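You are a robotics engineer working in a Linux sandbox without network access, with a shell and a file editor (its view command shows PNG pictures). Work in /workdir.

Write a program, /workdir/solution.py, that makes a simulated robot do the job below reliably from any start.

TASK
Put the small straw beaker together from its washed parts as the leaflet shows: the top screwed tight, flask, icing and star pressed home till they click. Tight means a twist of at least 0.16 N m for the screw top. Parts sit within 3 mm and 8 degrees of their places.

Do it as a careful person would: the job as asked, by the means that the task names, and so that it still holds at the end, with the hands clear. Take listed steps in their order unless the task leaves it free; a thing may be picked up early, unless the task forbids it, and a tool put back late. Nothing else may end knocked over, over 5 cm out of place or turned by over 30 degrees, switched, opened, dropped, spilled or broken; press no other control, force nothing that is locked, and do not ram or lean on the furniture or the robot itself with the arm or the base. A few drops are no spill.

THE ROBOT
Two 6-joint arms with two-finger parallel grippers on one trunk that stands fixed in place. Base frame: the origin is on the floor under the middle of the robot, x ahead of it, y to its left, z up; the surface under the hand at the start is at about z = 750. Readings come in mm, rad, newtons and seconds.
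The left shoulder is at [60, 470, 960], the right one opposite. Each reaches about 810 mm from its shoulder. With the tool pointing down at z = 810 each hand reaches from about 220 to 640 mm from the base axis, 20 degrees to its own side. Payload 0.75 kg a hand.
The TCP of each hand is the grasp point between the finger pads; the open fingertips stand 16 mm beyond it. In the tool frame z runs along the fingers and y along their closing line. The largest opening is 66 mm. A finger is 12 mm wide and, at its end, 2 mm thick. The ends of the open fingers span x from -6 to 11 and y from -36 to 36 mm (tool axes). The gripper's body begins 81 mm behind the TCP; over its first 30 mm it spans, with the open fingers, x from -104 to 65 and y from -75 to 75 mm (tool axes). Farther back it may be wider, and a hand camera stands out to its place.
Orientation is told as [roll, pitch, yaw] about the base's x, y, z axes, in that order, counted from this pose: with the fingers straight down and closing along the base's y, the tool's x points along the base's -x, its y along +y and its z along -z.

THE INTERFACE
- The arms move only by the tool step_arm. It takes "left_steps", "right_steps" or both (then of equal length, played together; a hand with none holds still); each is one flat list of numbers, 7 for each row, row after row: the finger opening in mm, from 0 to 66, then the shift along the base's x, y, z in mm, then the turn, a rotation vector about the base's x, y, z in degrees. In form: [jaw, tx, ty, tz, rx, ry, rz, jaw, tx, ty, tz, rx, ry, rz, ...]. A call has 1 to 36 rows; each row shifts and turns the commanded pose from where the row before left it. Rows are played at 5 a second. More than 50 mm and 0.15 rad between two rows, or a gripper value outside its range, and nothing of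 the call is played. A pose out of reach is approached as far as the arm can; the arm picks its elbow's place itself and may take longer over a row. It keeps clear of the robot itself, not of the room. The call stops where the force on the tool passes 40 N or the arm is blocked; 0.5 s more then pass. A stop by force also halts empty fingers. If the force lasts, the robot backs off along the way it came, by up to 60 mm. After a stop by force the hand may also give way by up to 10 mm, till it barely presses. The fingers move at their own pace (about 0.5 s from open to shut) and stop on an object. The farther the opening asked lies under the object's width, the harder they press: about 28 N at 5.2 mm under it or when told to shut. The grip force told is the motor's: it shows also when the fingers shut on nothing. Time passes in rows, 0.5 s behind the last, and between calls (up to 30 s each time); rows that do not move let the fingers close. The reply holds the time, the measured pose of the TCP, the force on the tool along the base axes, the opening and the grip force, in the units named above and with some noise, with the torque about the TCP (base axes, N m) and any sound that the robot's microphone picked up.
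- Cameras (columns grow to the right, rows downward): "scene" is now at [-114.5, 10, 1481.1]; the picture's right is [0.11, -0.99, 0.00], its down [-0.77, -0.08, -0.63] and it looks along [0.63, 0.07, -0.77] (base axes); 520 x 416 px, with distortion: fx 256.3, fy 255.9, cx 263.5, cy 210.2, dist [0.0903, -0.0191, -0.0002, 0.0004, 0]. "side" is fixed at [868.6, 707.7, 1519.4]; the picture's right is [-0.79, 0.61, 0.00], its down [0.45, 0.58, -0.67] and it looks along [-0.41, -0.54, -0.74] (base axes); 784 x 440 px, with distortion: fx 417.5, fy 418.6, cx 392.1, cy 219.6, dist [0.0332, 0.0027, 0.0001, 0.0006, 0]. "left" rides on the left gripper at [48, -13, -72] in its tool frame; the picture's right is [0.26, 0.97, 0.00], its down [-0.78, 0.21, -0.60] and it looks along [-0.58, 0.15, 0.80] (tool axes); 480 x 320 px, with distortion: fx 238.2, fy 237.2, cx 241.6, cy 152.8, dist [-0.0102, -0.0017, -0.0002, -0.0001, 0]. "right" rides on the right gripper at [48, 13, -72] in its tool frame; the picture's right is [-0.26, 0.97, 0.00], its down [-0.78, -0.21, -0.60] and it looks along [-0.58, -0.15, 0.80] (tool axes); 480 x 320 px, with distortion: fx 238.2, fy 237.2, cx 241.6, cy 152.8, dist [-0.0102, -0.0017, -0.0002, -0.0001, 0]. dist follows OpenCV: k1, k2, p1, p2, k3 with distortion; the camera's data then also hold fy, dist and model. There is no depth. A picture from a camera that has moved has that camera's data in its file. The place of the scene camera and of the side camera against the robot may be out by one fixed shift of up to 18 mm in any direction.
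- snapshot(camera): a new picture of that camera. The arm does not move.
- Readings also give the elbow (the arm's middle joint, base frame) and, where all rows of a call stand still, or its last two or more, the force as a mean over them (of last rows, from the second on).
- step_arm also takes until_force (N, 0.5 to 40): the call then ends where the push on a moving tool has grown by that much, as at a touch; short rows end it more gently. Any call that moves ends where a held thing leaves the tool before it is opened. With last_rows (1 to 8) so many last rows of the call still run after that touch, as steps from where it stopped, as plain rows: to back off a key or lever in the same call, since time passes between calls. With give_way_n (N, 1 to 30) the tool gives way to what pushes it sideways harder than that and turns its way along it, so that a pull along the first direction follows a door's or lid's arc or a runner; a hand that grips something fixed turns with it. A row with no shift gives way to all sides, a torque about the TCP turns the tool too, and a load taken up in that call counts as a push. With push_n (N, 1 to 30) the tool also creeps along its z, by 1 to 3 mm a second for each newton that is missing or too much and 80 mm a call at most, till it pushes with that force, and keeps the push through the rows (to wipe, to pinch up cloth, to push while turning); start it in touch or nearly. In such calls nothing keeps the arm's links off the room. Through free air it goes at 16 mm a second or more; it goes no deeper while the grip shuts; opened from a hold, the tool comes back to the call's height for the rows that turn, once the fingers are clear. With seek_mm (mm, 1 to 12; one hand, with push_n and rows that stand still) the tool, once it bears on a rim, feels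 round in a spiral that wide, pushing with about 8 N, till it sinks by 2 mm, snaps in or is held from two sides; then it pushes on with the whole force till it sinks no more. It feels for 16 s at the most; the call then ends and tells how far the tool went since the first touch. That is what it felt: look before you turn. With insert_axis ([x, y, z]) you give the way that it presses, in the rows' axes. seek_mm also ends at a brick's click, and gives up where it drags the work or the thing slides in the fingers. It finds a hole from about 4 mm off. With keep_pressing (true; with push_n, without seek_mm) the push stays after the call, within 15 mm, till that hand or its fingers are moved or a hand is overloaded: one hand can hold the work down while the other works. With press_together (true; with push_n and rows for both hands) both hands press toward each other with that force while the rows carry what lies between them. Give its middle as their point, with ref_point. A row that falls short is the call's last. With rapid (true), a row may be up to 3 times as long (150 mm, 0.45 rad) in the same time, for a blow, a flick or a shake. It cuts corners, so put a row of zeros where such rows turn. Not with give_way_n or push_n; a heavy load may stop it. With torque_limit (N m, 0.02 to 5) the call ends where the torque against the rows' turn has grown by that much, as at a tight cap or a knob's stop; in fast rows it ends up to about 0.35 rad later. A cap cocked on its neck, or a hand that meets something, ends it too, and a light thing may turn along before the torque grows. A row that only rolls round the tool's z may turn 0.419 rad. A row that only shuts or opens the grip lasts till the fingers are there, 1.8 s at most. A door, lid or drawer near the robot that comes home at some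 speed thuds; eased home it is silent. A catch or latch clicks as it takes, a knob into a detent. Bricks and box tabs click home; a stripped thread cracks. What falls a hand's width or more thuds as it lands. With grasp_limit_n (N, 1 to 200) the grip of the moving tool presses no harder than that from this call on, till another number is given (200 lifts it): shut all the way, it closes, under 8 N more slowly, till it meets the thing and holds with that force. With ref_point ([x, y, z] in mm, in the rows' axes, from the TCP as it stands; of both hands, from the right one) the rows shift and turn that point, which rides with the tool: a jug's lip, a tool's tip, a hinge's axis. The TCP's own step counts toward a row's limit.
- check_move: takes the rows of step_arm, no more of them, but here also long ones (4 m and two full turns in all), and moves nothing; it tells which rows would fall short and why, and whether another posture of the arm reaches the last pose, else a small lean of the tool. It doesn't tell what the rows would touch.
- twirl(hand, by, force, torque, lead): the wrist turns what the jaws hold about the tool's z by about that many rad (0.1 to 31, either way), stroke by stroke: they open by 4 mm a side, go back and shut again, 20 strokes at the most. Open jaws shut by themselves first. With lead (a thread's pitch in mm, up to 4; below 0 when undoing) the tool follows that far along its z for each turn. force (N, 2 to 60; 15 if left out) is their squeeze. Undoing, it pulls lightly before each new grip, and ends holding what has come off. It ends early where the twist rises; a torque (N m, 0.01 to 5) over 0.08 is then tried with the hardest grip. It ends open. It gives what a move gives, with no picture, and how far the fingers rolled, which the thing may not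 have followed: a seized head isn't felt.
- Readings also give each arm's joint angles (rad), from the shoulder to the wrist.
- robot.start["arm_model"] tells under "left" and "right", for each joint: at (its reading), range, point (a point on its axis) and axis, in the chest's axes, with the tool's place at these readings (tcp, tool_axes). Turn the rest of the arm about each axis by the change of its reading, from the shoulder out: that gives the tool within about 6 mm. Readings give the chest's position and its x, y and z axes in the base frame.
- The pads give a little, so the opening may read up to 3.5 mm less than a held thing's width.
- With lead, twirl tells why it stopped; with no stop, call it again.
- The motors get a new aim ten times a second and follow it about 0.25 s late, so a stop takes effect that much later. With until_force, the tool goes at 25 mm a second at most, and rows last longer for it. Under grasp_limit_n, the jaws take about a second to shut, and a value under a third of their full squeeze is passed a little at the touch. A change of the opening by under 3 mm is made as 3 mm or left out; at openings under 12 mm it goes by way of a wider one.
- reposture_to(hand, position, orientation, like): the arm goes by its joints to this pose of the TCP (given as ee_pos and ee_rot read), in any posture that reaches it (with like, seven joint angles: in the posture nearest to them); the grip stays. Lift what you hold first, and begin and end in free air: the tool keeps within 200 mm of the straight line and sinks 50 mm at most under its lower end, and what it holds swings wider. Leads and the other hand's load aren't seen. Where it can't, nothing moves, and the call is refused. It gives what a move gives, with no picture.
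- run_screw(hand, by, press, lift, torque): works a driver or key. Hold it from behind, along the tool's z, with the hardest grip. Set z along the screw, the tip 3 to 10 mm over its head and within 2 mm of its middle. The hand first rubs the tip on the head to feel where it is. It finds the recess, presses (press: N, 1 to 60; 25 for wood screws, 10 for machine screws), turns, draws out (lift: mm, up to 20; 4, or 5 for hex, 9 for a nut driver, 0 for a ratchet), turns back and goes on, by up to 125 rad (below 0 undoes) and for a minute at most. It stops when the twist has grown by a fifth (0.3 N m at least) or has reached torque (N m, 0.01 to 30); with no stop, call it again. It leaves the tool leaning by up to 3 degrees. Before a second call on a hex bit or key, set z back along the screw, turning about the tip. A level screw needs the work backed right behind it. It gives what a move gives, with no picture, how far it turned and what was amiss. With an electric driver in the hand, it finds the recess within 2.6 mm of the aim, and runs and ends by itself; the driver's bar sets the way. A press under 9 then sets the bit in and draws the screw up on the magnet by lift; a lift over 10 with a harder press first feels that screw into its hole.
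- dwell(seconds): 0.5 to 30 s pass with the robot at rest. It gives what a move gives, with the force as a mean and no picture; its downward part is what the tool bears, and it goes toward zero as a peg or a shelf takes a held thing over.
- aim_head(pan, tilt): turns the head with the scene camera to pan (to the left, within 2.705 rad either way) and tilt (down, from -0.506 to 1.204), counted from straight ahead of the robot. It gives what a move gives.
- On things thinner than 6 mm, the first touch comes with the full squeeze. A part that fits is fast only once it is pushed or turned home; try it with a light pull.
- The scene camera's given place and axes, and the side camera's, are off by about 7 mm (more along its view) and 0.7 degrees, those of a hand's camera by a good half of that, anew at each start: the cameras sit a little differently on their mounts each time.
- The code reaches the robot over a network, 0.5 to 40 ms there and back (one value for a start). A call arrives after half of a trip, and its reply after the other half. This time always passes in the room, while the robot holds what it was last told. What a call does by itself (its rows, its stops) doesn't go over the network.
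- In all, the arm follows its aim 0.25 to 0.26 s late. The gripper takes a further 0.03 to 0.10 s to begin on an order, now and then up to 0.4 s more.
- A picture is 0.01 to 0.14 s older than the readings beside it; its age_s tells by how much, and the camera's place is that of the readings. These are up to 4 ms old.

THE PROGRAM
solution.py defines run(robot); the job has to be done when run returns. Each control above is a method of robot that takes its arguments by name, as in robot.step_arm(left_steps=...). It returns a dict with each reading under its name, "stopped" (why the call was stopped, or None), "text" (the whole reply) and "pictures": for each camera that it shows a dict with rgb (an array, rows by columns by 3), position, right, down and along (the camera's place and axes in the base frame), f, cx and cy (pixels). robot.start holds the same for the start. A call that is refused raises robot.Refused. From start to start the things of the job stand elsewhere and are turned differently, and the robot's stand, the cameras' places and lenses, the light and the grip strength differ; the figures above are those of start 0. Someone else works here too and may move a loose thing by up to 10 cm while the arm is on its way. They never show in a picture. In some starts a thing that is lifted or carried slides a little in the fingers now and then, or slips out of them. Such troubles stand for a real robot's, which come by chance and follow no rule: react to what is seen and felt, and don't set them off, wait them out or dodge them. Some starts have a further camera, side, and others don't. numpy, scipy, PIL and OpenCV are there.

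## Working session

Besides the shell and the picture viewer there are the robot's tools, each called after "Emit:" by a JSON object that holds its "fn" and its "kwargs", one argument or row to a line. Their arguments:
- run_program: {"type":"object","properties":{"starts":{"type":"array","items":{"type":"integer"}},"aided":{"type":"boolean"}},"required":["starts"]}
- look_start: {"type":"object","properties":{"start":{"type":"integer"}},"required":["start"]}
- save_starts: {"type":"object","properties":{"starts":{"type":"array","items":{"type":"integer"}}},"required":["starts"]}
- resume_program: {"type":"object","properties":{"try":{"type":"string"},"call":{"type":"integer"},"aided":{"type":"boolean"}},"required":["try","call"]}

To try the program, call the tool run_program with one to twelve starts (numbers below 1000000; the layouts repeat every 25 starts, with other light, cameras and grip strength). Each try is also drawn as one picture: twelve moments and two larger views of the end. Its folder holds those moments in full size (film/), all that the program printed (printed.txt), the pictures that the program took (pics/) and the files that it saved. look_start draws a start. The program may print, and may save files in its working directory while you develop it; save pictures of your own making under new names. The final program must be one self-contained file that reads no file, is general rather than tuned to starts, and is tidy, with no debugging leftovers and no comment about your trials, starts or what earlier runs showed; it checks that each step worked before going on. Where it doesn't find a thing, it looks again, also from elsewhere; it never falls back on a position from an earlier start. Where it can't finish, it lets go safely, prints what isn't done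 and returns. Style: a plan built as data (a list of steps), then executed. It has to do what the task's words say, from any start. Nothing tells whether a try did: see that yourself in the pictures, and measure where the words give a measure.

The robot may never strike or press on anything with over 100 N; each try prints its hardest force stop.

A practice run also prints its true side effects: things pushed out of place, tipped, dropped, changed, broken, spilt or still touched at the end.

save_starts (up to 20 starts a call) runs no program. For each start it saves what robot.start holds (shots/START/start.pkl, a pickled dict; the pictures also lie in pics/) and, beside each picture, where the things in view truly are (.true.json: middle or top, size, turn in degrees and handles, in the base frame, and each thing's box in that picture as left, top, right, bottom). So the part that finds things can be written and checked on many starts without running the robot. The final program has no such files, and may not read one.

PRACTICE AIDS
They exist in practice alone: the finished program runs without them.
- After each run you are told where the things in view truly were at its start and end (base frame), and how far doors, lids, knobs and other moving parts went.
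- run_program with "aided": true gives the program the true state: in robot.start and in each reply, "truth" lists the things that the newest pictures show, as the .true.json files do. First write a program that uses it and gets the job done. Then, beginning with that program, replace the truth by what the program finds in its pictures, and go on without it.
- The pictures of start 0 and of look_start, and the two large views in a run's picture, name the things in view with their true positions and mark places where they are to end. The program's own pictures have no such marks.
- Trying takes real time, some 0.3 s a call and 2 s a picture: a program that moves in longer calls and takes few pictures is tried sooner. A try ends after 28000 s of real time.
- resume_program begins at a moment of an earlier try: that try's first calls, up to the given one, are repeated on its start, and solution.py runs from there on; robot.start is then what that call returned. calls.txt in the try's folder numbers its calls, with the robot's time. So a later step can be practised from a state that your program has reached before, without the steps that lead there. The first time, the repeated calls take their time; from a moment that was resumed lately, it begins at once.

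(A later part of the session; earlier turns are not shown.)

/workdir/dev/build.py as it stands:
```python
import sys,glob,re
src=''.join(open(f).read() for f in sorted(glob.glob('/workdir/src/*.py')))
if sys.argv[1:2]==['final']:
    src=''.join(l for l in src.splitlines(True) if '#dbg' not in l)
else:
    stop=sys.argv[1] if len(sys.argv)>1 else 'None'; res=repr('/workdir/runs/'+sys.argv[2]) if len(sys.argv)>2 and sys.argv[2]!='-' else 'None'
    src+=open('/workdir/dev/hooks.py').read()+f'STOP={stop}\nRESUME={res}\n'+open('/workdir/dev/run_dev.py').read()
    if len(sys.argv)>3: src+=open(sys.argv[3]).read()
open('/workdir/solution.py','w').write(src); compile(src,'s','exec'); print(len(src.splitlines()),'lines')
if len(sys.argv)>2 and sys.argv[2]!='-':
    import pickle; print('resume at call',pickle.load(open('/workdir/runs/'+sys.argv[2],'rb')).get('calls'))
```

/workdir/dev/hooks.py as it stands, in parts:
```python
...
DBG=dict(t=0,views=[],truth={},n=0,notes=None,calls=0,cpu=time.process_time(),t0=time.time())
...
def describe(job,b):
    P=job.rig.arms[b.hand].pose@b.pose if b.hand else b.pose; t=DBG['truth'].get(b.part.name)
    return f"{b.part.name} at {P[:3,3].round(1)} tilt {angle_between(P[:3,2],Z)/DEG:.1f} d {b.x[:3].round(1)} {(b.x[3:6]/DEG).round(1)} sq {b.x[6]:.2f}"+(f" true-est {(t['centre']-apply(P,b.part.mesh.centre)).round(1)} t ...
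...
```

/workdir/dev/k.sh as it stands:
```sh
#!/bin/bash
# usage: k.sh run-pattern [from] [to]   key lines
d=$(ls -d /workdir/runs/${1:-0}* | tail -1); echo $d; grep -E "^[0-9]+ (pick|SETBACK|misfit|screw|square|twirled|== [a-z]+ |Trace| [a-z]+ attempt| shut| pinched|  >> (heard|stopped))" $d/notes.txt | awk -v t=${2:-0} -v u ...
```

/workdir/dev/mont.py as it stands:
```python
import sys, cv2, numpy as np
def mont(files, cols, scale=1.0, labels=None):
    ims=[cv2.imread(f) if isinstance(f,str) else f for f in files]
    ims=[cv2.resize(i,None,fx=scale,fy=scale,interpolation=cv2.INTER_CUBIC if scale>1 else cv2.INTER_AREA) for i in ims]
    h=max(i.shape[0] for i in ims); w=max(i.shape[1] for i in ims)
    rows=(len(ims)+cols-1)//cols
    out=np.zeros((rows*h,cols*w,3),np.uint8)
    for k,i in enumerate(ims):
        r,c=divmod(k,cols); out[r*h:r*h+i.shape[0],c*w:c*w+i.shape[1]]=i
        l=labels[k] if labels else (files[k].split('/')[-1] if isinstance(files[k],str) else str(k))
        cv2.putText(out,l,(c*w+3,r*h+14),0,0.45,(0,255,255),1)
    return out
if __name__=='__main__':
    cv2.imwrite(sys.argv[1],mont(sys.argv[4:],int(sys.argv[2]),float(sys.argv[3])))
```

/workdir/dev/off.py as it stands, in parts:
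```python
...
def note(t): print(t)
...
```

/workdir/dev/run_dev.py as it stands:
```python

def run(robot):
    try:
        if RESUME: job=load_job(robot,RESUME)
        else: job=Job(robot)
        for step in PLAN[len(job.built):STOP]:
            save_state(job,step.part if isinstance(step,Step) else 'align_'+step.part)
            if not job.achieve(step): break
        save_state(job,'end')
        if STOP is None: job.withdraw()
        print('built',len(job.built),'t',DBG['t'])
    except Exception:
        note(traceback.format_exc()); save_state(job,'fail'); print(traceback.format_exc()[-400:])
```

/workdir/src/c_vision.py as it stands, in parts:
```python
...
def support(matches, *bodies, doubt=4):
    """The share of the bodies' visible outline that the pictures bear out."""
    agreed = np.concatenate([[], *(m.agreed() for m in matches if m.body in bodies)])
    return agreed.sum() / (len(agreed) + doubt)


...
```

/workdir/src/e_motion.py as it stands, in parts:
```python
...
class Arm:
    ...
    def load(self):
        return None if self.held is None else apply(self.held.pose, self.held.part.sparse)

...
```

View /workdir/view/a.png

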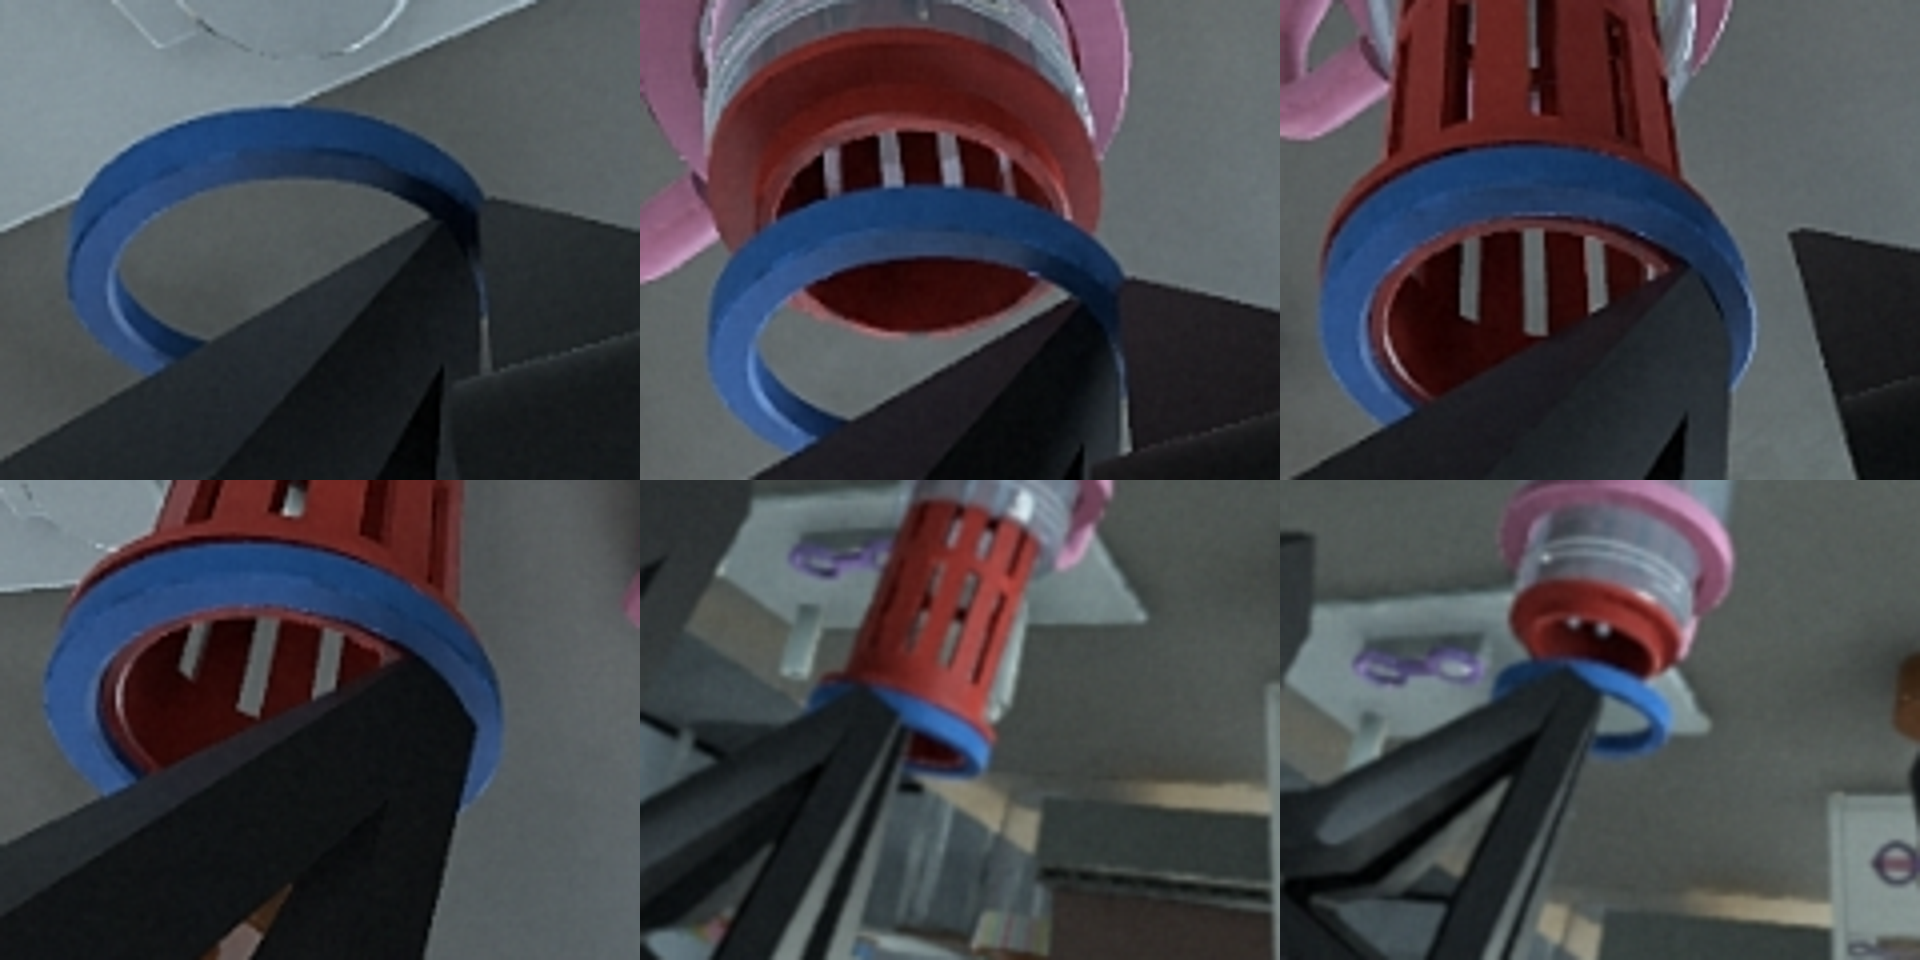

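```bash
cd /workdir; for s in 477 479; do ls -v runs/071_start$s/pics/*.png | tail -32 | xargs -n1 basename | tr '\n' ' '; echo; done; cat dev/hooks.py; grep -h "== star" -A200 runs/063_start431/notes.txt | grep -v glide | cut -c1-200 | head -40
```

```text
1195_left.png 1225_right.png 1227_right.png 1228_left.png 1262_left.png 1263_right.png 1265_right.png 1266_left.png 1290_right.png 1291_left.png 1294_right.png 1296_right.png 1301_left.png 1302_right.png 1327_left.png 1328_right.png 1333_right.png 1334_left.png 1357_right.png 1358_left.png 1360_right.png 1362_right.png 1364_right.png 1365_left.png 1389_right.png 1391_right.png 1393_right.png 1395_right.png 1397_right.png 1398_left.png 1417_right.png 1419_right.png 
1064_left.png 1071_right.png 1073_right.png 1074_left.png 1109_left.png 1110_right.png 1113_left.png 1136_left.png 1143_right.png 1145_right.png 1146_left.png 1151_right.png 1153_right.png 1154_left.png 1185_left.png 1186_right.png 1189_left.png 1190_right.png 1212_left.png 1213_right.png 1217_left.png 1218_right.png 1238_left.png 1239_right.png 1243_left.png 1244_right.png 1269_left.png 1270_right.png 1272_left.png 1274_left.png 1276_left.png 1278_left.png 


# ---------------------------------------------------------------- development hooks
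import pickle, time, os, traceback
NAMES=dict(boot='boot',band='band',collar='collar',sieve='sieve',seal='seal',straw='straw',loop='loop',flask='flask',top='screw top',icing='icing',star='star',board='board',leaflet='leaflet')
DBG=dict(t=0,views=[],truth={},n=0,notes=None,calls=0,cpu=time.process_time(),t0=time.time())
def note(text):
    if DBG['notes'] is None: DBG['notes']=open('notes.txt','w')
    DBG['notes'].write(f"{DBG['t']:.0f} {text}\n"); DBG['notes'].flush()
def take_truth(reply):
    for t in reply.get('truth') or []:
        for n in NAMES:
            if NAMES[n] in t['name']: DBG['truth'][n]=t
def log_reply(reply,rig=None,args={}):
    for h,a in rig.arms.items():
        if h+'_steps' in args:
            with open('joints.pkl','ab') as f: pickle.dump((h,reply['t'],a.aim,a.posture.pose,a.joints,a.force,reply[h+'_wrist_torque'],len(args[h+'_steps'])//7),f)
    DBG['t']=reply['t']; DBG['calls']+=1; take_truth(reply)
    for line in reply['text'].split('\n'):
        if not line.startswith(('t:','left_','right_','left joints al','right joints al','chest','head ','stops so')) and line.strip(): note('  >> '+line[:300])
def log_view(rig,hand,reply):
    take_truth(reply); DBG['calls']+=reply is not rig.robot.start
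    P=dict(reply['pictures'][hand]); P['rgb']=cv2.imencode('.png',P['rgb'])[1]
    with open('views.pkl','ab') as f: pickle.dump((hand,P,{k:v for k,v in rig.reading.items() if k not in('pictures','truth')},dict(DBG['truth'])),f)
    DBG['n']+=1
def home_of(n,t):
    c=np.array(t['centre']); yaw=t['yaw']*DEG; R=turn(yaw*Z)
    if n=='leaflet': return frame([*(c-96.5*R[:,1])[:2],750],R)
    if n=='board': return frame([c[0],c[1],750],R)
    if n=='flask' and t['tilt']>45: R=R@turn(np.pi/2*Y)
    else: R=R@turn(t['tilt']*DEG*X)
    return frame(c-R@PARTS[n].mesh.centre,R)
def overlay(view,matches,s=2):
    im=cv2.resize((255*np.clip(view.rgb/255,0,1)**.75).astype(np.uint8)[:,:,::-1],None,fx=s,fy=s,interpolation=cv2.INTER_CUBIC)
    for m in matches:
        if m.view is not view or not len(m.points): continue
        px=view.project(apply(view.sees(m.body),m.points)); r=m.misses()
        for p,w,e,o in zip(px,m.weights,r,m.outer):
            c=((0,255,0) if o else (255,255,0)) if abs(e)<1 and w>.25 else (0,0,255)
            cv2.circle(im,tuple(((p+.5)*s*8-4).astype(int)),7,c,-1,cv2.LINE_AA,3)
    return im
def describe(job,b):
    P=job.rig.arms[b.hand].pose@b.pose if b.hand else b.pose; t=DBG['truth'].get(b.part.name)
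    return f"{b.part.name} at {P[:3,3].round(1)} tilt {angle_between(P[:3,2],Z)/DEG:.1f} d {b.x[:3].round(1)} {(b.x[3:6]/DEG).round(1)} sq {b.x[6]:.2f}"+(f" true-est {(t['centre']-apply(P,b.part.mesh.centre)).round(1)} tilt {t['tilt']}" if t else '')
def sketch(job,views,matches,bodies):
    for k,v in enumerate(views): cv2.imwrite(f"m{DBG['n']:03d}_{k}_{bodies[0].part.name}.jpg",overlay(v,matches))
    for b in [b for b in bodies if b.part.name not in list(job.built)[1:-1]]: note(f"  m{DBG['n']:03d} {support(matches,b):.2f} {describe(job,b)}")
    if len(bodies)>2: note('  parts '+' '.join(f"{b.part.name} {support(matches,b):.2f} {b.x[:3].round(1)}" for b in bodies if b.part.name in list(job.built)[1:]))
def dbg_offset(step):
    if step.part=='seal' and DBG.get('seal_off'):
        DBG['seal_off']=False; a=np.random.uniform(0,6.3); note(f'OFFSET seal {a:.1f}'); return turn(a*Z)@X*2.5+2.5*Z
    return np.zeros(3)
def dbg_yaw(step):
    return DBG.get('yaws',{}).get(step.part,0)*DEG if isinstance(step,Step) else 0
def peek(job,hand,tag):
    v=job.rig.view(hand); cv2.imwrite(f"m{DBG['n']:03d}_{tag}.jpg",overlay(v,[]))
    note('  truth '+'; '.join(f"{n} {t['centre']} {t['tilt']}° {t['foot_top_z']}" for n,t in DBG['truth'].items() if n in list(job.built)[-1:]+[a.held.part.name for a in job.arms if a.held]))
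def save_state(job,name):
    S=dict(calls=DBG['calls'],clicks=job.rig.clicks,tight=job.tight,last_seen=job.last_seen,built=dict(job.built),things={n:b.pose for n,b in job.things.items()},arms=[(a.calibration.x.copy(),a.calibration.told_mount,a.aim,a.jaw) for a in job.arms],truth=dict(DBG['truth']),held=[a.held and (a.held.part.name,a.held.pose,a.held.x[6],[*a.held.part.grips,*a.held.part.shifting].index(a.hold.grip)) for a in job.arms],reading={k:v for k,v in job.rig.reading.items() if k not in('pictures','truth')})
    pickle.dump(S,open(f'state_{name}.pkl','wb')); note(f"== {name} call {DBG['calls']} cpu {time.process_time()-DBG['cpu']:.0f} real {time.time()-DBG['t0']:.0f}")
def load_job(robot,path):
    S=pickle.load(open(path,'rb')); job=Job.__new__(Job); rig=job.rig=Rig.__new__(Rig); rig.robot,rig.reading,rig.clicks=robot,robot.start,S.get('clicks',0); job.rounds=itertools.count(); job.board_drawn=False; job.tight,job.presses,job.setback,job.last_seen=S.get('tight',False),0,None,S.get('last_seen',{})
    if 'left_ee_pos' not in rig.reading: rig.reading=robot.dwell(seconds=.5)
    rig.arms={h:Arm(rig,h) for h in HANDS}; job.arms=list(rig.arms.values())
    for a,(x,m,aim,jaw) in zip(job.arms,S['arms']): a.calibration.x[:]=x; a.calibration.told_mount=m; a.aim=aim; a.jaw=jaw; a.slack=np.zeros(6)
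    DBG['calls']=S.get('calls',0); job.built={}
    for st in PLAN[:len(S['built'])]: job.built[st.part]=job.built.get(st.onto,0)+st.seat
    pass; job.things={n:Body(PARTS[n],P) for n,P in S['things'].items()}; DBG['truth']=S['truth']
    for a,h in zip(job.arms,S.get('held',())):
        if h: a.held=Body(PARTS[h[0]],h[1],HELD,a.hand,h[2]); a.hold=Hold([*PARTS[h[0]].grips,*PARTS[h[0]].shifting][h[3]],h[1])
    return job
1162 == star call 1082 cpu 172 real 2864
1162 pick board right cost 1.3 lean 30 way [-1.  0.  0.]
1196   board moved from [ 564. -133.  791.] to [ 559. -132.  791.] true [545.0, -139.0, 791.0]
1211  shut 48.3 force 32.6 at (np.float64(0.039651652468766896), array([-0.03349307, -0.60202947, -0.15112966]))
1223 pick star right cost 15.1 direct False lean 130 open 66.0 tool z [ 0.58  0.28 -0.76] q [27. 63. 50. -4. 30.  7.]
1258   m107 0.89 star at [ 688.5 -134.5  759.4] tilt 93.2 d [-1.  -1.1  0.5] [ 0.8 -1.5  1.2] sq 0.00 true-est [-14.   -7.2  -0.9] tilt 93
1266  shut 57.8 force 19.3 at (np.float64(0.8427393457462363), array([-2.5291266 , -0.60356241, -1.41244977]))
1270   m108 0.74 star at [ 690.7 -133.9  802.3] tilt 90.8 d [ 0.2 -0.1 -0.4] [0.4 0.6 0.2] sq -0.00 true-est [ 370.6 -105.4  192.1] tilt 0
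1276   m109 0.63 star at [ 336.2 -302.9  810.1] tilt 94.1 d [-0.  -0.1  0. ] [-0.1 -0.3 -0.1] sq -0.00 true-est [-9.  -7.5  2.9] tilt 95
1290 pick star right cost 6.2 direct True lean 60 open 54 tool z [-0.47 -0.27 -0.84] q [32. 45. 86. -2. 85.  2.]
1297   m110 0.92 star at [ 339.1 -310.6  757.7] tilt 92.5 d [ 2.9 -5.3  0.1] [-0.1 -0.4  1.1] sq 0.00 true-est [-12.7  -2.2   0.6] tilt 93
1306  shut 38.6 force 32.8 at (np.float64(-0.3032113834423542), array([ 0.34546991,  0.10743951, -0.13974163]))
1310   m111 0.83 star at [ 337.6 -310.8  800.3] tilt 94.1 d [-0.  -0.   0.1] [-0.1  0.1 -0.1] sq -0.00 true-est [-11.4  -2.6   1.8] tilt 93
1327   m114 0.89 star at [299.5  -2.6 959.6] tilt 1.5 d [ 0.1 -0.   0.6] [ 1.8 -1.5  0.5] sq -0.00 true-est [-9.2 -4.7  0.7] tilt 1
1327   m114 0.80 boot at [302.7  -6.2 749.9] tilt 0.5 d [ 1.2 -2.1 -0.1] [ 0.3 -0.4  0. ] sq -0.00 true-est [-10.6  -4.7  -0.6] tilt 0
1327   m114 0.91 icing at [301.5  -6.9 905.4] tilt 0.4 d [-0.2  0.  -0. ] [-0.   0.  -0.3] sq 0.00 true-est [-9.4 -4.1  0.9] tilt 0
1327   parts flask 0.37 [-0.2 -0.   0. ] band 0.74 [ 0.1 -0.5  0.1] collar 0.90 [-0.1  0.  -0.1] sieve 0.00 [0. 0. 0.] seal 0.00 [0. 0. 0.] top 0.79 [-0.2 -0.1 -0. ] straw 0.80 [ 0.2  0.4 -0.1] loop 0
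1345  star attempt: 16.0 of 20.0 left; [-0.3 -0.2  0. ]
1354    met at 1.0 push 5.3 free 1.7
1354  hop attempt 0: 1.0
1354    press 3 left -0.4 off [-0.1 -1.6  0. ] force [ 0.4 -0.3 10. ]
1355    press 6 left -0.6 off [-0.1 -0.4  0. ] force [ 0.   0.1 12.4]
1356    press 9 left -0.7 off [0.1 0.3 0. ] force [ 0.6  0.6 14.6]
1356   >> heard: snap
1356    press 12 left -1.4 off [-0.2  1.   0. ] force [ 0.5  1.1 18. ]
1364   m116 0.73 star at [ 3.017e+02 -9.000e-01  9.222e+02] tilt 0.1 d [-0.3 -1.3 -1.9] [-0.2 -0.3 -0.2] sq -0.00 true-est [-11.7  -5.1   2.1] tilt 0
1364   m116 0.00 boot at [ 3.015e+02 -6.000e-01  7.496e+02] tilt 0.1 d [-1.2  5.6 -0.4] [-0.  -0.1 -0. ] sq 0.00 true-est [-11.5  -5.4  -0.2] tilt 0
1364   m116 0.85 icing at [ 3.010e+02 -6.000e-01  9.049e+02] tilt 0.1 d [-0.3 -0.  -0.2] [-0.  -0.  -0.3] sq 0.00 true-est [-11.   -5.4   1.4] tilt 0
1364   parts flask 0.29 [-0.  -0.1  0. ] band 0.00 [0. 0. 0.] collar 0.65 [0.2 0.2 0.1] sieve 0.00 [0. 0. 0.] seal 0.00 [0. 0. 0.] top 0.65 [-0.2 -0.1 -0.1] straw 0.00 [0. 0. 0.] loop 0.87 [0.4 0.1 0.
1364   m116 0.73 star at [ 3.017e+02 -7.000e-01  9.221e+02] tilt 0.1 d [-0.2 -1.3 -2. ] [-0.2 -0.3 -0.1] sq 0.00 true-est [-11.7  -5.3   2.1] tilt 0
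1364   m116 0.00 boot at [ 3.014e+02 -1.000e-01  7.496e+02] tilt 0.1 d [-0.2  0.5 -0.4] [ 0.1 -0.1 -0. ] sq 0.00 true-est [-11.4  -5.9  -0.2] tilt 0
1364   m116 0.84 icing at [ 3.009e+02 -3.000e-01  9.049e+02] tilt 0.1 d [-0.3  0.  -0.2] [-0. -0. -0.] sq -0.00 true-est [-10.9  -5.7   1.3] tilt 0
1364   parts flask 0.29 [-0.  -0.2  0. ] band 0.00 [0. 0. 0.] collar 0.70 [0.2 0.2 0.1] sieve 0.00 [0. 0. 0.] seal 0.00 [0. 0. 0.] top 0.68 [-0.3 -0.1 -0.1] straw 0.00 [0. 0. 0.] loop 0.87 [0.3 0.1 0.
1364 misfit star [-2.   0.7  0.2  0.9] support 0.73
1364 == align_loop call 1231 cpu 242 real 3125
1378   m118 0.90 boot at [301.5  -1.7 749.8] tilt 0.3 d [ 0.1 -1.6 -0.2] [ 0.2 -0.2 -0. ] sq -0.00 true-est [-11.5  -4.3  -0.5] tilt 0
1378   m118 0.76 star at [300.8  -2.  923.8] tilt 0.3 d [-0.2  0.1 -0.5] [ 0.  -0.  -2.5] sq -0.00 true-est [-10.7  -3.8   0.5] tilt 0
1378   parts flask 0.30 [-0.2  0.   0. ] band 0.71 [ 0.2 -0.3 -0.1] collar 0.79 [0.3 0.3 0.1] sieve 0.00 [0. 0. 0.] seal 0.00 [0. 0. 0.] top 0.54 [-0.1 -0.1  0.2] straw 0.00 [0. 0. 0.] loop 0.89 [ 0.3
1378   m118 0.90 boot at [301.6  -1.8 749.8] tilt 0.2 d [-0.  -0.2 -0.2] [ 0.2 -0.2 -0. ] sq -0.00 true-est [-11.5  -4.2  -0.5] tilt 0
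1378   m118 0.74 star at [300.9  -2.2 923.8] tilt 0.3 d [-0.2  0.1 -0.6] [ 0.  -0.1 -0.3] sq -0.00 true-est [-10.7  -3.7   0.5] tilt 0
```

```bash
cd /workdir; p=runs/071_start477/pics; q=runs/071_start479/pics; python dev/mont.py view/a.png 4 1 $p/1225_right.png $p/1227_right.png $p/1228_left.png $p/1262_left.png $p/1263_right.png $p/1290_right.png $p/1291_left.png $p/1360_right.png $q/1151_right.png $q/1153_right.png $q/1154_left.png $q/1185_left.png $q/1186_right.png $q/1212_left.png $q/1213_right.png $q/1278_left.png; for r in runs/06[0-3]_start* runs/05*_start*; do [ -f $r/notes.txt ] || continue; awk -v r=$r '/== [a-z_]+ call/{s=$3} / press [0-9]+ left/{last=$0} /heard: .*(snap|click)/{want=1; next} want&&/ press [0-9]+ left/{print r, s, $3, $NF, $(NF-1); want=0}' $r/notes.txt; done | awk '{print $2, $3}' | sort -k1,1 -k2,2n | uniq -c | awk '{printf "%s:%s x%s  ", $2,$3,$1}'
```

```text
flask:9 x3  flask:12 x11  flask:15 x9  flask:18 x8  flask:21 x3  flask:24 x1  flask:30 x1  flask:39 x1  icing:6 x1  icing:12 x2  icing:15 x5  icing:18 x5  icing:21 x11  icing:24 x7  icing:27 x2  star:6 x5  star:9 x10  star:12 x14  star:15 x2  star:18 x2  
```

View /workdir/view/a.png

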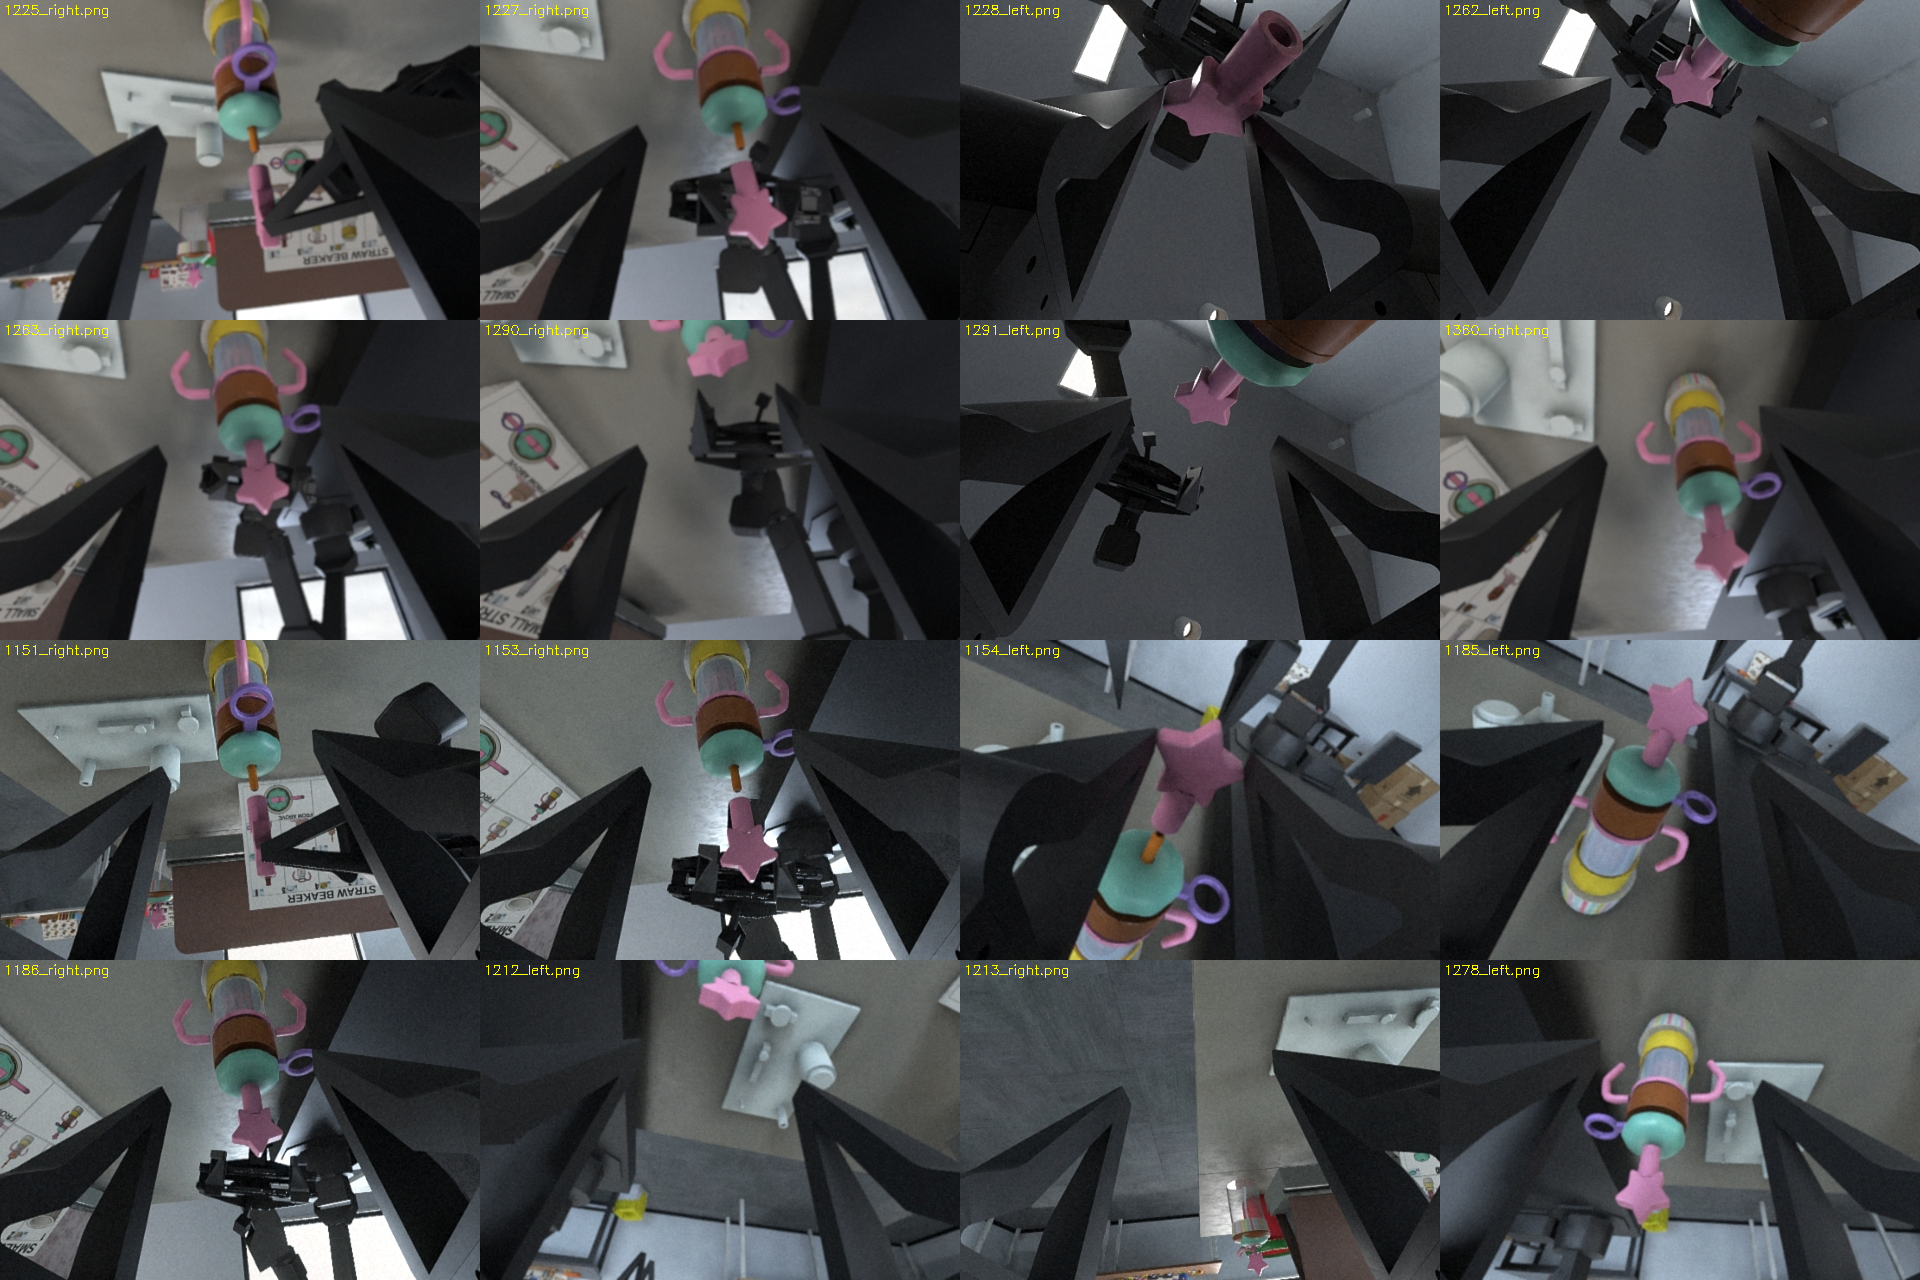

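```bash
cd /workdir; cat runs/061_start404/printed.txt | head -5; echo; cat runs/062_start404/printed.txt | head -5; cat > dev/x_nopeek.py <<'EOF'

def peek(job,hand,tag): pass
def sketch(job,views,matches,bodies):
    for b in [b for b in bodies if b.part.name not in list(job.built)[1:-1]]: note(f"  m{DBG['n']:03d} {support(matches,b):.2f} {describe(job,b)}")
    if len(bodies)>2: note('  parts '+' '.join(f"{b.part.name} {support(matches,b):.2f} {b.x[:3].round(1)}" for b in bodies if b.part.name in list(job.built)[1:]))
EOF
python dev/build.py None - dev/x_nopeek.py
```

```text
flask: the left arm was stopped: stopped in row 20 (left hand): the held thing left the tool; the commanded pose is now the measured one
flask: the left arm was stopped: stopped in row 32 (left hand): the held thing left the tool; the commanded pose is now the measured one
collar: the collar is not home
collar: the collar is not home
collar: the collar is not home

collar: the fingers missed
collar: the collar is not home
collar: the collar is not home
collar: the collar is not home
built 4 t 564.1
2575 lines
```

Emit:
{"fn": "run_program", "kwargs": {
  "starts": [477,478,479,475],
  "aided": true
}}

```text
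start 477: the program ran to its end; ended at 1595 s after 1327 calls; force stops 0; side effects: none; picture: runs/072_start477/film.png
truly, at the start (base frame, mm): striped boot middle [506.0, 286.0, 767.0], turned 8.0 degrees; grip band middle [498.0, 465.0, 766.0], turned 176.0 degrees; handle collar middle [583.0, -108.0, 786.0], turned 14.0 degrees; fruit sieve middle [444.0, 390.0, 801.0], turned 8.0 degrees; seal ring middle [464.0, 21.0, 774.0], turned -105.0 degrees; straw middle [498.0, -185.0, 828.0], turned -105.0 degrees; carrying loop middle [440.0, -70.0, 774.0], turned -105.0 degrees; small flask middle [753.0, 549.0, 776.0], turned 22.0 degrees; screw top middle [448.0, 178.0, 770.0], turned -48.0 degrees; icing dome middle [467.0, 566.0, 759.0], turned 109.0 degrees; small star cap middle [521.0, 25.0, 765.0], turned 61.0 degrees; drying board middle [479.0, -81.0, 791.0], turned -105.0 degrees; leaflet middle [710.0, 258.0, 883.0], turned -90.0 degrees
truly, at the end (base frame, mm): striped boot middle [290.0, -18.0, 767.0], turned -2.0 degrees; grip band middle [291.0, -18.0, 801.0], turned 162.0 degrees; handle collar middle [291.0, -19.0, 837.0], turned -1.0 degrees; fruit sieve middle [291.0, -18.0, 845.0], turned -52.0 degrees; seal ring middle [291.0, -18.0, 894.0], turned -121.0 degrees; straw middle [290.0, -18.0, 876.0], turned -76.0 degrees; carrying loop middle [267.0, -18.0, 903.0], turned 180.0 degrees; small flask middle [290.0, -18.0, 822.0], turned 68.0 degrees; screw top middle [290.0, -18.0, 893.0], turned -70.0 degrees; icing dome middle [290.0, -18.0, 915.0], turned 71.0 degrees; small star cap middle [290.0, -18.0, 953.0], turned 2.0 degrees
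built 11 t 1594.7

start 478: the program ran to its end; ended at 735 s after 369 calls; force stops 0; side effects: none; picture: runs/072_start478/film.png
truly, at the start (base frame, mm): striped boot middle [483.0, 243.0, 767.0], turned 169.0 degrees; grip band middle [367.0, 336.0, 766.0], turned -96.0 degrees; handle collar middle [658.0, -155.0, 765.0], turned 42.0 degrees; fruit sieve middle [561.0, 403.0, 801.0], turned 17.0 degrees; seal ring middle [501.0, -79.0, 774.0], turned -88.0 degrees; straw middle [594.0, -266.0, 828.0], turned -88.0 degrees; carrying loop middle [505.0, -173.0, 774.0], turned -88.0 degrees; small flask middle [371.0, 174.0, 776.0], turned -115.0 degrees; screw top middle [557.0, 99.0, 770.0], turned 160.0 degrees; icing dome middle [578.0, 294.0, 759.0], turned 70.0 degrees; small star cap middle [347.0, -37.0, 757.0], turned -48.0 degrees; drying board middle [545.0, -173.0, 791.0], turned -88.0 degrees
truly, at the end (base frame, mm): striped boot middle [297.0, 34.0, 767.0], turned -175.0 degrees; grip band middle [296.0, 34.0, 801.0], turned -72.0 degrees; handle collar middle [358.0, -271.0, 783.0], turned -123.0 degrees; fruit sieve middle [561.0, 403.0, 801.0], turned 17.0 degrees; seal ring middle [501.0, -79.0, 774.0], turned -88.0 degrees; straw middle [290.0, -188.0, 756.0], turned -117.0 degrees; carrying loop middle [505.0, -173.0, 774.0], turned -88.0 degrees; small flask middle [297.0, 34.0, 822.0], turned 146.0 degrees; screw top middle [557.0, 99.0, 770.0], turned 160.0 degrees; icing dome middle [578.0, 294.0, 759.0], turned 70.0 degrees; small star cap middle [347.0, -37.0, 757.0], turned -48.0 degrees
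flask: the left arm was stopped: stopped in row 7 (left hand): the held thing left the tool; the commanded pose is now the measured one
band: the left arm was stopped: stopped in row 1 (left hand): the held thing left the tool; the commanded pose is now the measured one
collar: the right arm was stopped: stopped in row 4 (right hand): the held thing left the tool; the commanded pose is now the measured one
collar: no hand can take the collar to its place
collar: no hand can take the collar to its place
collar: no hand can take the collar to its place
collar: no hand can take the collar to its place
collar: no hand can take the collar to its place
collar: no hand can take the collar to its place
built 3 t 734.5

start 479: the program ran to its end; ended at 1487 s after 1318 calls; force stops 0; side effects: none; picture: runs/072_start479/film.png
truly, at the start (base frame, mm): striped boot middle [416.0, 204.0, 767.0], turned -57.0 degrees; grip band middle [271.0, 310.0, 766.0], turned -5.0 degrees; handle collar middle [620.0, -186.0, 782.0], turned 87.0 degrees; fruit sieve middle [399.0, 396.0, 801.0], turned 165.0 degrees; seal ring middle [392.0, -51.0, 774.0], turned -91.0 degrees; straw middle [474.0, -242.0, 828.0], turned -91.0 degrees; carrying loop middle [390.0, -145.0, 774.0], turned -91.0 degrees; small flask middle [320.0, 563.0, 776.0], turned 79.0 degrees; screw top middle [308.0, 133.0, 770.0], turned 26.0 degrees; icing dome middle [454.0, 482.0, 759.0], turned 176.0 degrees; small star cap middle [432.0, 65.0, 757.0], turned -24.0 degrees; drying board middle [430.0, -147.0, 791.0], turned -91.0 degrees
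truly, at the end (base frame, mm): striped boot middle [283.0, 21.0, 767.0], turned -75.0 degrees; grip band middle [283.0, 21.0, 801.0], turned 23.0 degrees; handle collar middle [283.0, 21.0, 837.0], turned -146.0 degrees; fruit sieve middle [283.0, 21.0, 845.0], turned 16.0 degrees; seal ring middle [283.0, 21.0, 894.0], turned -115.0 degrees; straw middle [282.0, 21.0, 876.0], turned -168.0 degrees; carrying loop middle [262.0, 7.0, 903.0], turned -146.0 degrees; small flask middle [283.0, 21.0, 822.0], turned 46.0 degrees; screw top middle [283.0, 21.0, 893.0], turned -60.0 degrees; icing dome middle [283.0, 21.0, 915.0], turned 85.0 degrees; small star cap middle [283.0, 21.0, 953.0], turned 33.0 degrees; drying board middle [427.0, -146.0, 791.0], turned -89.0 degrees
collar: the beaker has been moved
sieve: the left arm was stopped: stopped in row 9 (left hand): the held thing left the tool; the commanded pose is now the measured one
straw: the right arm was stopped: stopped in row 4 (right hand): the held thing left the tool; the commanded pose is now the measured one
star: the right arm was stopped: stopped in row 5 (right hand): the held thing left the tool; the commanded pose is now the measured one
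built 11 t 1487.5

start 475: the program ran to its end; ended at 1277 s after 1180 calls; force stops 0; side effects: none; picture: runs/072_start475/film.png
truly, at the start (base frame, mm): striped boot middle [393.0, 200.0, 767.0], turned -32.0 degrees; grip band middle [623.0, 553.0, 766.0], turned 165.0 degrees; handle collar middle [380.0, -79.0, 782.0], turned 105.0 degrees; fruit sieve middle [532.0, 298.0, 801.0], turned 67.0 degrees; seal ring middle [523.0, -30.0, 774.0], turned -95.0 degrees; straw middle [592.0, -226.0, 828.0], turned -95.0 degrees; carrying loop middle [515.0, -123.0, 774.0], turned -95.0 degrees; small flask middle [431.0, 482.0, 776.0], turned -87.0 degrees; screw top middle [542.0, 65.0, 770.0], turned 173.0 degrees; icing dome middle [528.0, 497.0, 759.0], turned -134.0 degrees; small star cap middle [374.0, -298.0, 757.0], turned 24.0 degrees; drying board middle [555.0, -128.0, 791.0], turned -95.0 degrees
truly, at the end (base frame, mm): striped boot middle [301.0, 45.0, 767.0], turned -18.0 degrees; grip band middle [301.0, 45.0, 801.0], turned 93.0 degrees; handle collar middle [300.0, 45.0, 837.0], turned 18.0 degrees; fruit sieve middle [300.0, 45.0, 845.0], turned 116.0 degrees; seal ring middle [300.0, 45.0, 894.0], turned -62.0 degrees; straw middle [301.0, 45.0, 876.0], turned -60.0 degrees; carrying loop middle [277.0, 38.0, 903.0], turned -162.0 degrees; small flask middle [301.0, 45.0, 822.0], turned 48.0 degrees; screw top middle [301.0, 45.0, 893.0], turned 150.0 degrees; icing dome middle [301.0, 45.0, 915.0], turned 159.0 degrees; small star cap middle [301.0, 45.0, 953.0], turned -162.0 degrees
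sieve: the left arm was stopped: stopped in row 6 (left hand): the held thing left the tool; the commanded pose is now the measured one
built 11 t 1277.3
```

```bash
cd /workdir; for r in 072_start477 072_start479 072_start475; do grep "== star" -A400 runs/$r/notes.txt | grep -E "pick|attempt|press|heard|misfit star" | cut -c1-150; echo; done; echo "--- second presses on star in all runs"; for f in runs/*/notes.txt; do awk -v r=$f '/== [a-z_]+ call/{s=$3; m=0} /misfit star/{m=1} m&&/ press 3 left/{print r, s}' $f; done | uniq -c
```

```text
1350 pick star left cost 8.5 direct False lean 120 open 64 tool z [ 0.4  -0.22 -0.89] q [ 46.  59.  52. -10.  44.  24.]
1439 pick star left cost 5.2 direct True lean 50 open 64 tool z [ 0.34  0.58 -0.74] q [ 52.  40. 103. -43.  65. -38.]
1491  star attempt: 15.9 of 20.0 left; [ 1.1 -0.   0. ]
1499  hop attempt 0: 1.1
1500    press 3 left -0.5 off [-1.2  1.   0. ] force [1.  0.3 9.1]
1500    press 6 left -0.7 off [-1.6  0.1  0. ] force [ 1.9 -0.9 11.3]
1501    press 9 left -0.6 off [-0.7 -0.2  0. ] force [ 1.9 -1.4 13.8]
1502   >> heard: snap
1502    press 12 left -1.6 off [-0.6 -1.3  0. ] force [ 0.6 -0.7 16.8]
1509 misfit star [-1.1  0.3  0.6] support 0.83
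1533 pick swing collar right cost 1.5 lean -30 spin 0 at -29 61.6

1334 pick star right cost 6.3 direct True lean -60 open 64 tool z [ 0.22  0.5  -0.84] q [ 53.  54.  67.  14.  30. -28.]
1375 pick star left cost 8.9 direct True lean -70 open 64 tool z [ 0.29 -0.43 -0.86] q [49. 47. 81.  7. 25. -6.]
1429  star attempt: 15.7 of 20.0 left; [-0.7 -1.   0. ]
1437  hop attempt 0: 1.7
1438    press 3 left 0.4 off [-1.  1.  0.] force [ 1.2 -2.   4.5]
1438    press 6 left 0.3 off [ 0.2 -0.   0. ] force [-0.5 -0.3 10.5]
1439    press 9 left 0.1 off [-0.4 -1.   0. ] force [ 0.1  0.3 13.2]
1440   >> heard: snap
1440    press 12 left -0.9 off [-0.7 -1.   0. ] force [ 0.3 -0.2 14.8]
1446 misfit star [-1.1  0.3  0.6] support 0.80

1163 pick star right cost 5.3 direct True lean 50 open 64 tool z [-0.28  0.62 -0.73] q [  5.  36. 113.  44.  58.  37.]
1219  star attempt: 16.3 of 20.0 left; [0.7 0.  0. ]
1228  hop attempt 0: 1.4
1229    press 3 left -0.0 off [ 1.1 -1.8  0. ] force [-1.6 -0.4 10.2]
1230    press 6 left -0.3 off [-0.1 -0.   0. ] force [ 0.4  0.9 13.6]
1231   >> heard: snap
1231    press 9 left -1.4 off [-0.6  0.9  0. ] force [-1.9  0.1 16.3]
1240 misfit star [-0.7  0.8  0.8] support 0.81

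--- second presses on star in all runs
```

```bash
cd /workdir; dev/k.sh 072_start478; ls runs/072_start478/*.pkl; python - <<'EOF'
import pickle
S=pickle.load(open('/workdir/runs/072_start478/state_end.pkl','rb'))
for n in ('collar','straw','board','boot'): print(S['truth'][n]); print(S['things'].get(n, S['last_seen'].get(n)).round(2))
EOF
```

```text
/workdir/runs/072_start478

0 == boot call 0 real 43
62 == surveyed call 26 real 145 | 62 pick boot left cost 3.7 lean 0 open 32 | shut 6.0 | misfit boot [1.3 0. 0.4] support 0.88
141 == flask call 63 real 218 | 141 pick flask left cost 3.6 lean -50 open 66.0 | shut 50.4 | >> heard: thud, thud | >> the held thing left the tool
168 SETBACK flask: the left arm was stopped: the held thing left the tool | 177 pick flask left cost 3.6 lean 60 open 66.0 | shut 50.0 | flask attempt: 26.9 of 30.3 left; [-0.1 -0.2 0. ] | hop attempt 0: 4.6 | >> heard: snap | misfit flask [4.4 0.5 1.5] support 0.70 | misfit flask [-0.5 0.2 0.5] closer look 0.79
255 == band call 160 real 322 | 255 pick band left cost 0.7 lean 0 open 27 | shut 2.8 | >> the held thing left the tool
273 SETBACK band: the left arm was stopped: the held thing left the tool | 281 pick band left cost 0.7 lean 0 open 27 | shut 2.0 | band attempt: 2.4 of 7.7 left; [ 0.4 -0.4 0. ] | misfit band [-0.3 0.6 0.5] support 0.84
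332 == collar call 230 real 406 | 332 pick straw right cost 7.0 direct False lean -60 open 31 | shut 5.6 | 409 pick collar right cost 9.3 direct False lean 60 open 22.4 | shut 8.8 | 482 pick collar right cost 1.4 lean 10 open 66.0 | 489 pick collar right cost 5.3 lean 20 open 66.0 | shut 54.4 | >> the held thing left the tool
508 SETBACK collar: the right arm was stopped: the held thing left the tool
517 SETBACK collar: no hand can take the collar to its place
554 SETBACK collar: no hand can take the collar to its place
591 SETBACK collar: no hand can take the collar to its place
627 SETBACK collar: no hand can take the collar to its place
664 SETBACK collar: no hand can take the collar to its place
701 SETBACK collar: no hand can take the collar to its place
701 == end call 367 real 1584
runs/072_start478/joints.pkl
runs/072_start478/state_band.pkl
runs/072_start478/state_boot.pkl
runs/072_start478/state_collar.pkl
runs/072_start478/state_end.pkl
runs/072_start478/state_flask.pkl
runs/072_start478/state_setback176.pkl
runs/072_start478/state_setback331.pkl
runs/072_start478/state_setback337.pkl
runs/072_start478/state_setback343.pkl
runs/072_start478/state_setback349.pkl
runs/072_start478/state_setback355.pkl
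runs/072_start478/state_setback361.pkl
runs/072_start478/state_setback367.pkl
runs/072_start478/state_setback86.pkl
runs/072_start478/state_surveyed.pkl
runs/072_start478/views.pkl
{'name': 'handle collar', 'centre': [358.0, -271.0, 783.0], 'size': [134.0, 56.0, 67.0], 'yaw': -123.0, 'tilt': 180, 'foot_top_z': [750.0, 817.0]}
[[ 5.4000e-01  8.4000e-01 -0.0000e+00  3.6150e+02]
 [ 8.4000e-01 -5.4000e-01  0.0000e+00 -2.7245e+02]
 [ 0.0000e+00 -0.0000e+00 -1.0000e+00  7.5430e+02]
 [ 0.0000e+00  0.0000e+00  0.0000e+00  1.0000e+00]]
{'name': 'straw', 'centre': [290.0, -188.0, 756.0], 'size': [15.0, 15.0, 140.0], 'yaw': -117.0, 'tilt': 88, 'foot_top_z': [743.0, 769.0]}
[[-3.6000e-01  3.5000e-01  8.7000e-01  2.2883e+02]
 [-6.7000e-01  5.5000e-01 -5.0000e-01 -1.5039e+02]
 [-6.5000e-01 -7.6000e-01  4.0000e-02  7.5310e+02]
 [ 0.0000e+00  0.0000e+00  0.0000e+00  1.0000e+00]]
{'name': 'drying board', 'centre': [545.0, -173.0, 791.0], 'size': [260.0, 150.0, 82.0], 'yaw': -88.0, 'tilt': 0, 'foot_top_z': [750.0, 832.0]}
[[ 5.0000e-02  1.0000e+00  3.0000e-02  5.5211e+02]
 [-1.0000e+00  5.0000e-02 -0.0000e+00 -1.7309e+02]
 [-0.0000e+00 -3.0000e-02  1.0000e+00  7.5002e+02]
 [ 0.0000e+00  0.0000e+00  0.0000e+00  1.0000e+00]]
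{'name': 'striped boot', 'centre': [297.0, 34.0, 767.0], 'size': [72.0, 72.0, 35.0], 'yaw': -175.0, 'tilt': 0, 'foot_top_z': [750.0, 785.0]}
[[  1.    -0.    -0.   300.64]
 [  0.     1.     0.    36.19]
 [  0.    -0.     1.   751.28]
 [  0.     0.     0.     1.  ]]
```

```bash
cd /workdir; for f in runs/06[03]_start*/notes.txt runs/072*/notes.txt; do awk -v r=${f:5:12} '/== [a-z_]+ call/{s=$3} s=="seal"&&/ m[0-9]+ .* seal at/{n=0; lo=9} s=="seal"&&/glide ahead/{n++; if($4<lo)lo=$4} s=="seal"&&/ met at/{met=met" met"} /seal attempt/{printf "%s n=%d lowest=%s %s %s |", r, n, lo, $4" of "$6, met; met=""} /misfit seal/{printf " %s%s%s%s%s", $3,$4,"/"$5,"/"$6,""} /square/{printf " SQ"} /== top call/{print ""}' $f; done; grep "== seal" -A200 runs/072_start477/notes.txt | awk '/seal at/{b=""} {b=b"\n"$0} /seal attempt/{print b; exit}' | cut -c1-130
```

```text
063_start241 n=19 lowest=-2.4 0.1 of 0.7  met | seal[-0.1/0.3/0.1
063_start404 n=17 lowest=-1.3 0.4 of 0.0  met | seal[-0.1/1.3/0.4
063_start431 n=10 lowest=-1.1 -0.3 of 0.0  met | seal[-0.3/0.6/1.
063_start432 n=23 lowest=-2.3 -0.7 of 0.0  | seal[-0.3/0.5/0.6
063_start433 n=7 lowest=-1.0 0.1 of 0.2  | seal[-0.3/0.7/0.4
063_start434 n=15 lowest=-1.9 -0.3 of 0.0  met | seal[-0.5/0.3/0.7
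063_start435 n=11 lowest=-2.8 -0.2 of 0.0  met | seal[-0.2/1./0.6
063_start436 n=13 lowest=-3.6 -0.5 of 0.0  met met | seal[-0.4/0.9/0.4
063_start437 n=10 lowest=-0.2 -0.2 of 1.1  met | seal[-0.3/1./0.2
063_start438 n=24 lowest=-0.3 0.4 of 0.9  met met | seal[-0.2/0.3/0.5
063_start440 n=17 lowest=-3.5 0.0 of 0.5  met met | seal[-0.7/1./0.5
063_start442 n=16 lowest=-2.0 -0.6 of 0.1  met | seal[-0.6/0.6/0.1
072_start475 n=34 lowest=-1.7 -0.2 of 0.6  met | seal[0.6/0.9/0.8]
072_start477 n=24 lowest=-0.6 0.5 of 1.3  met | seal[-0./1.7/0.6] seal[0.2/1.3/0.8]
072_start479 n=13 lowest=-0.7 -0.1 of 0.5  | seal[-0.3/0.9/1.

723  seal attempt: 0.5 of 1.3 left; [-0.5 -0.1  0. ]
```

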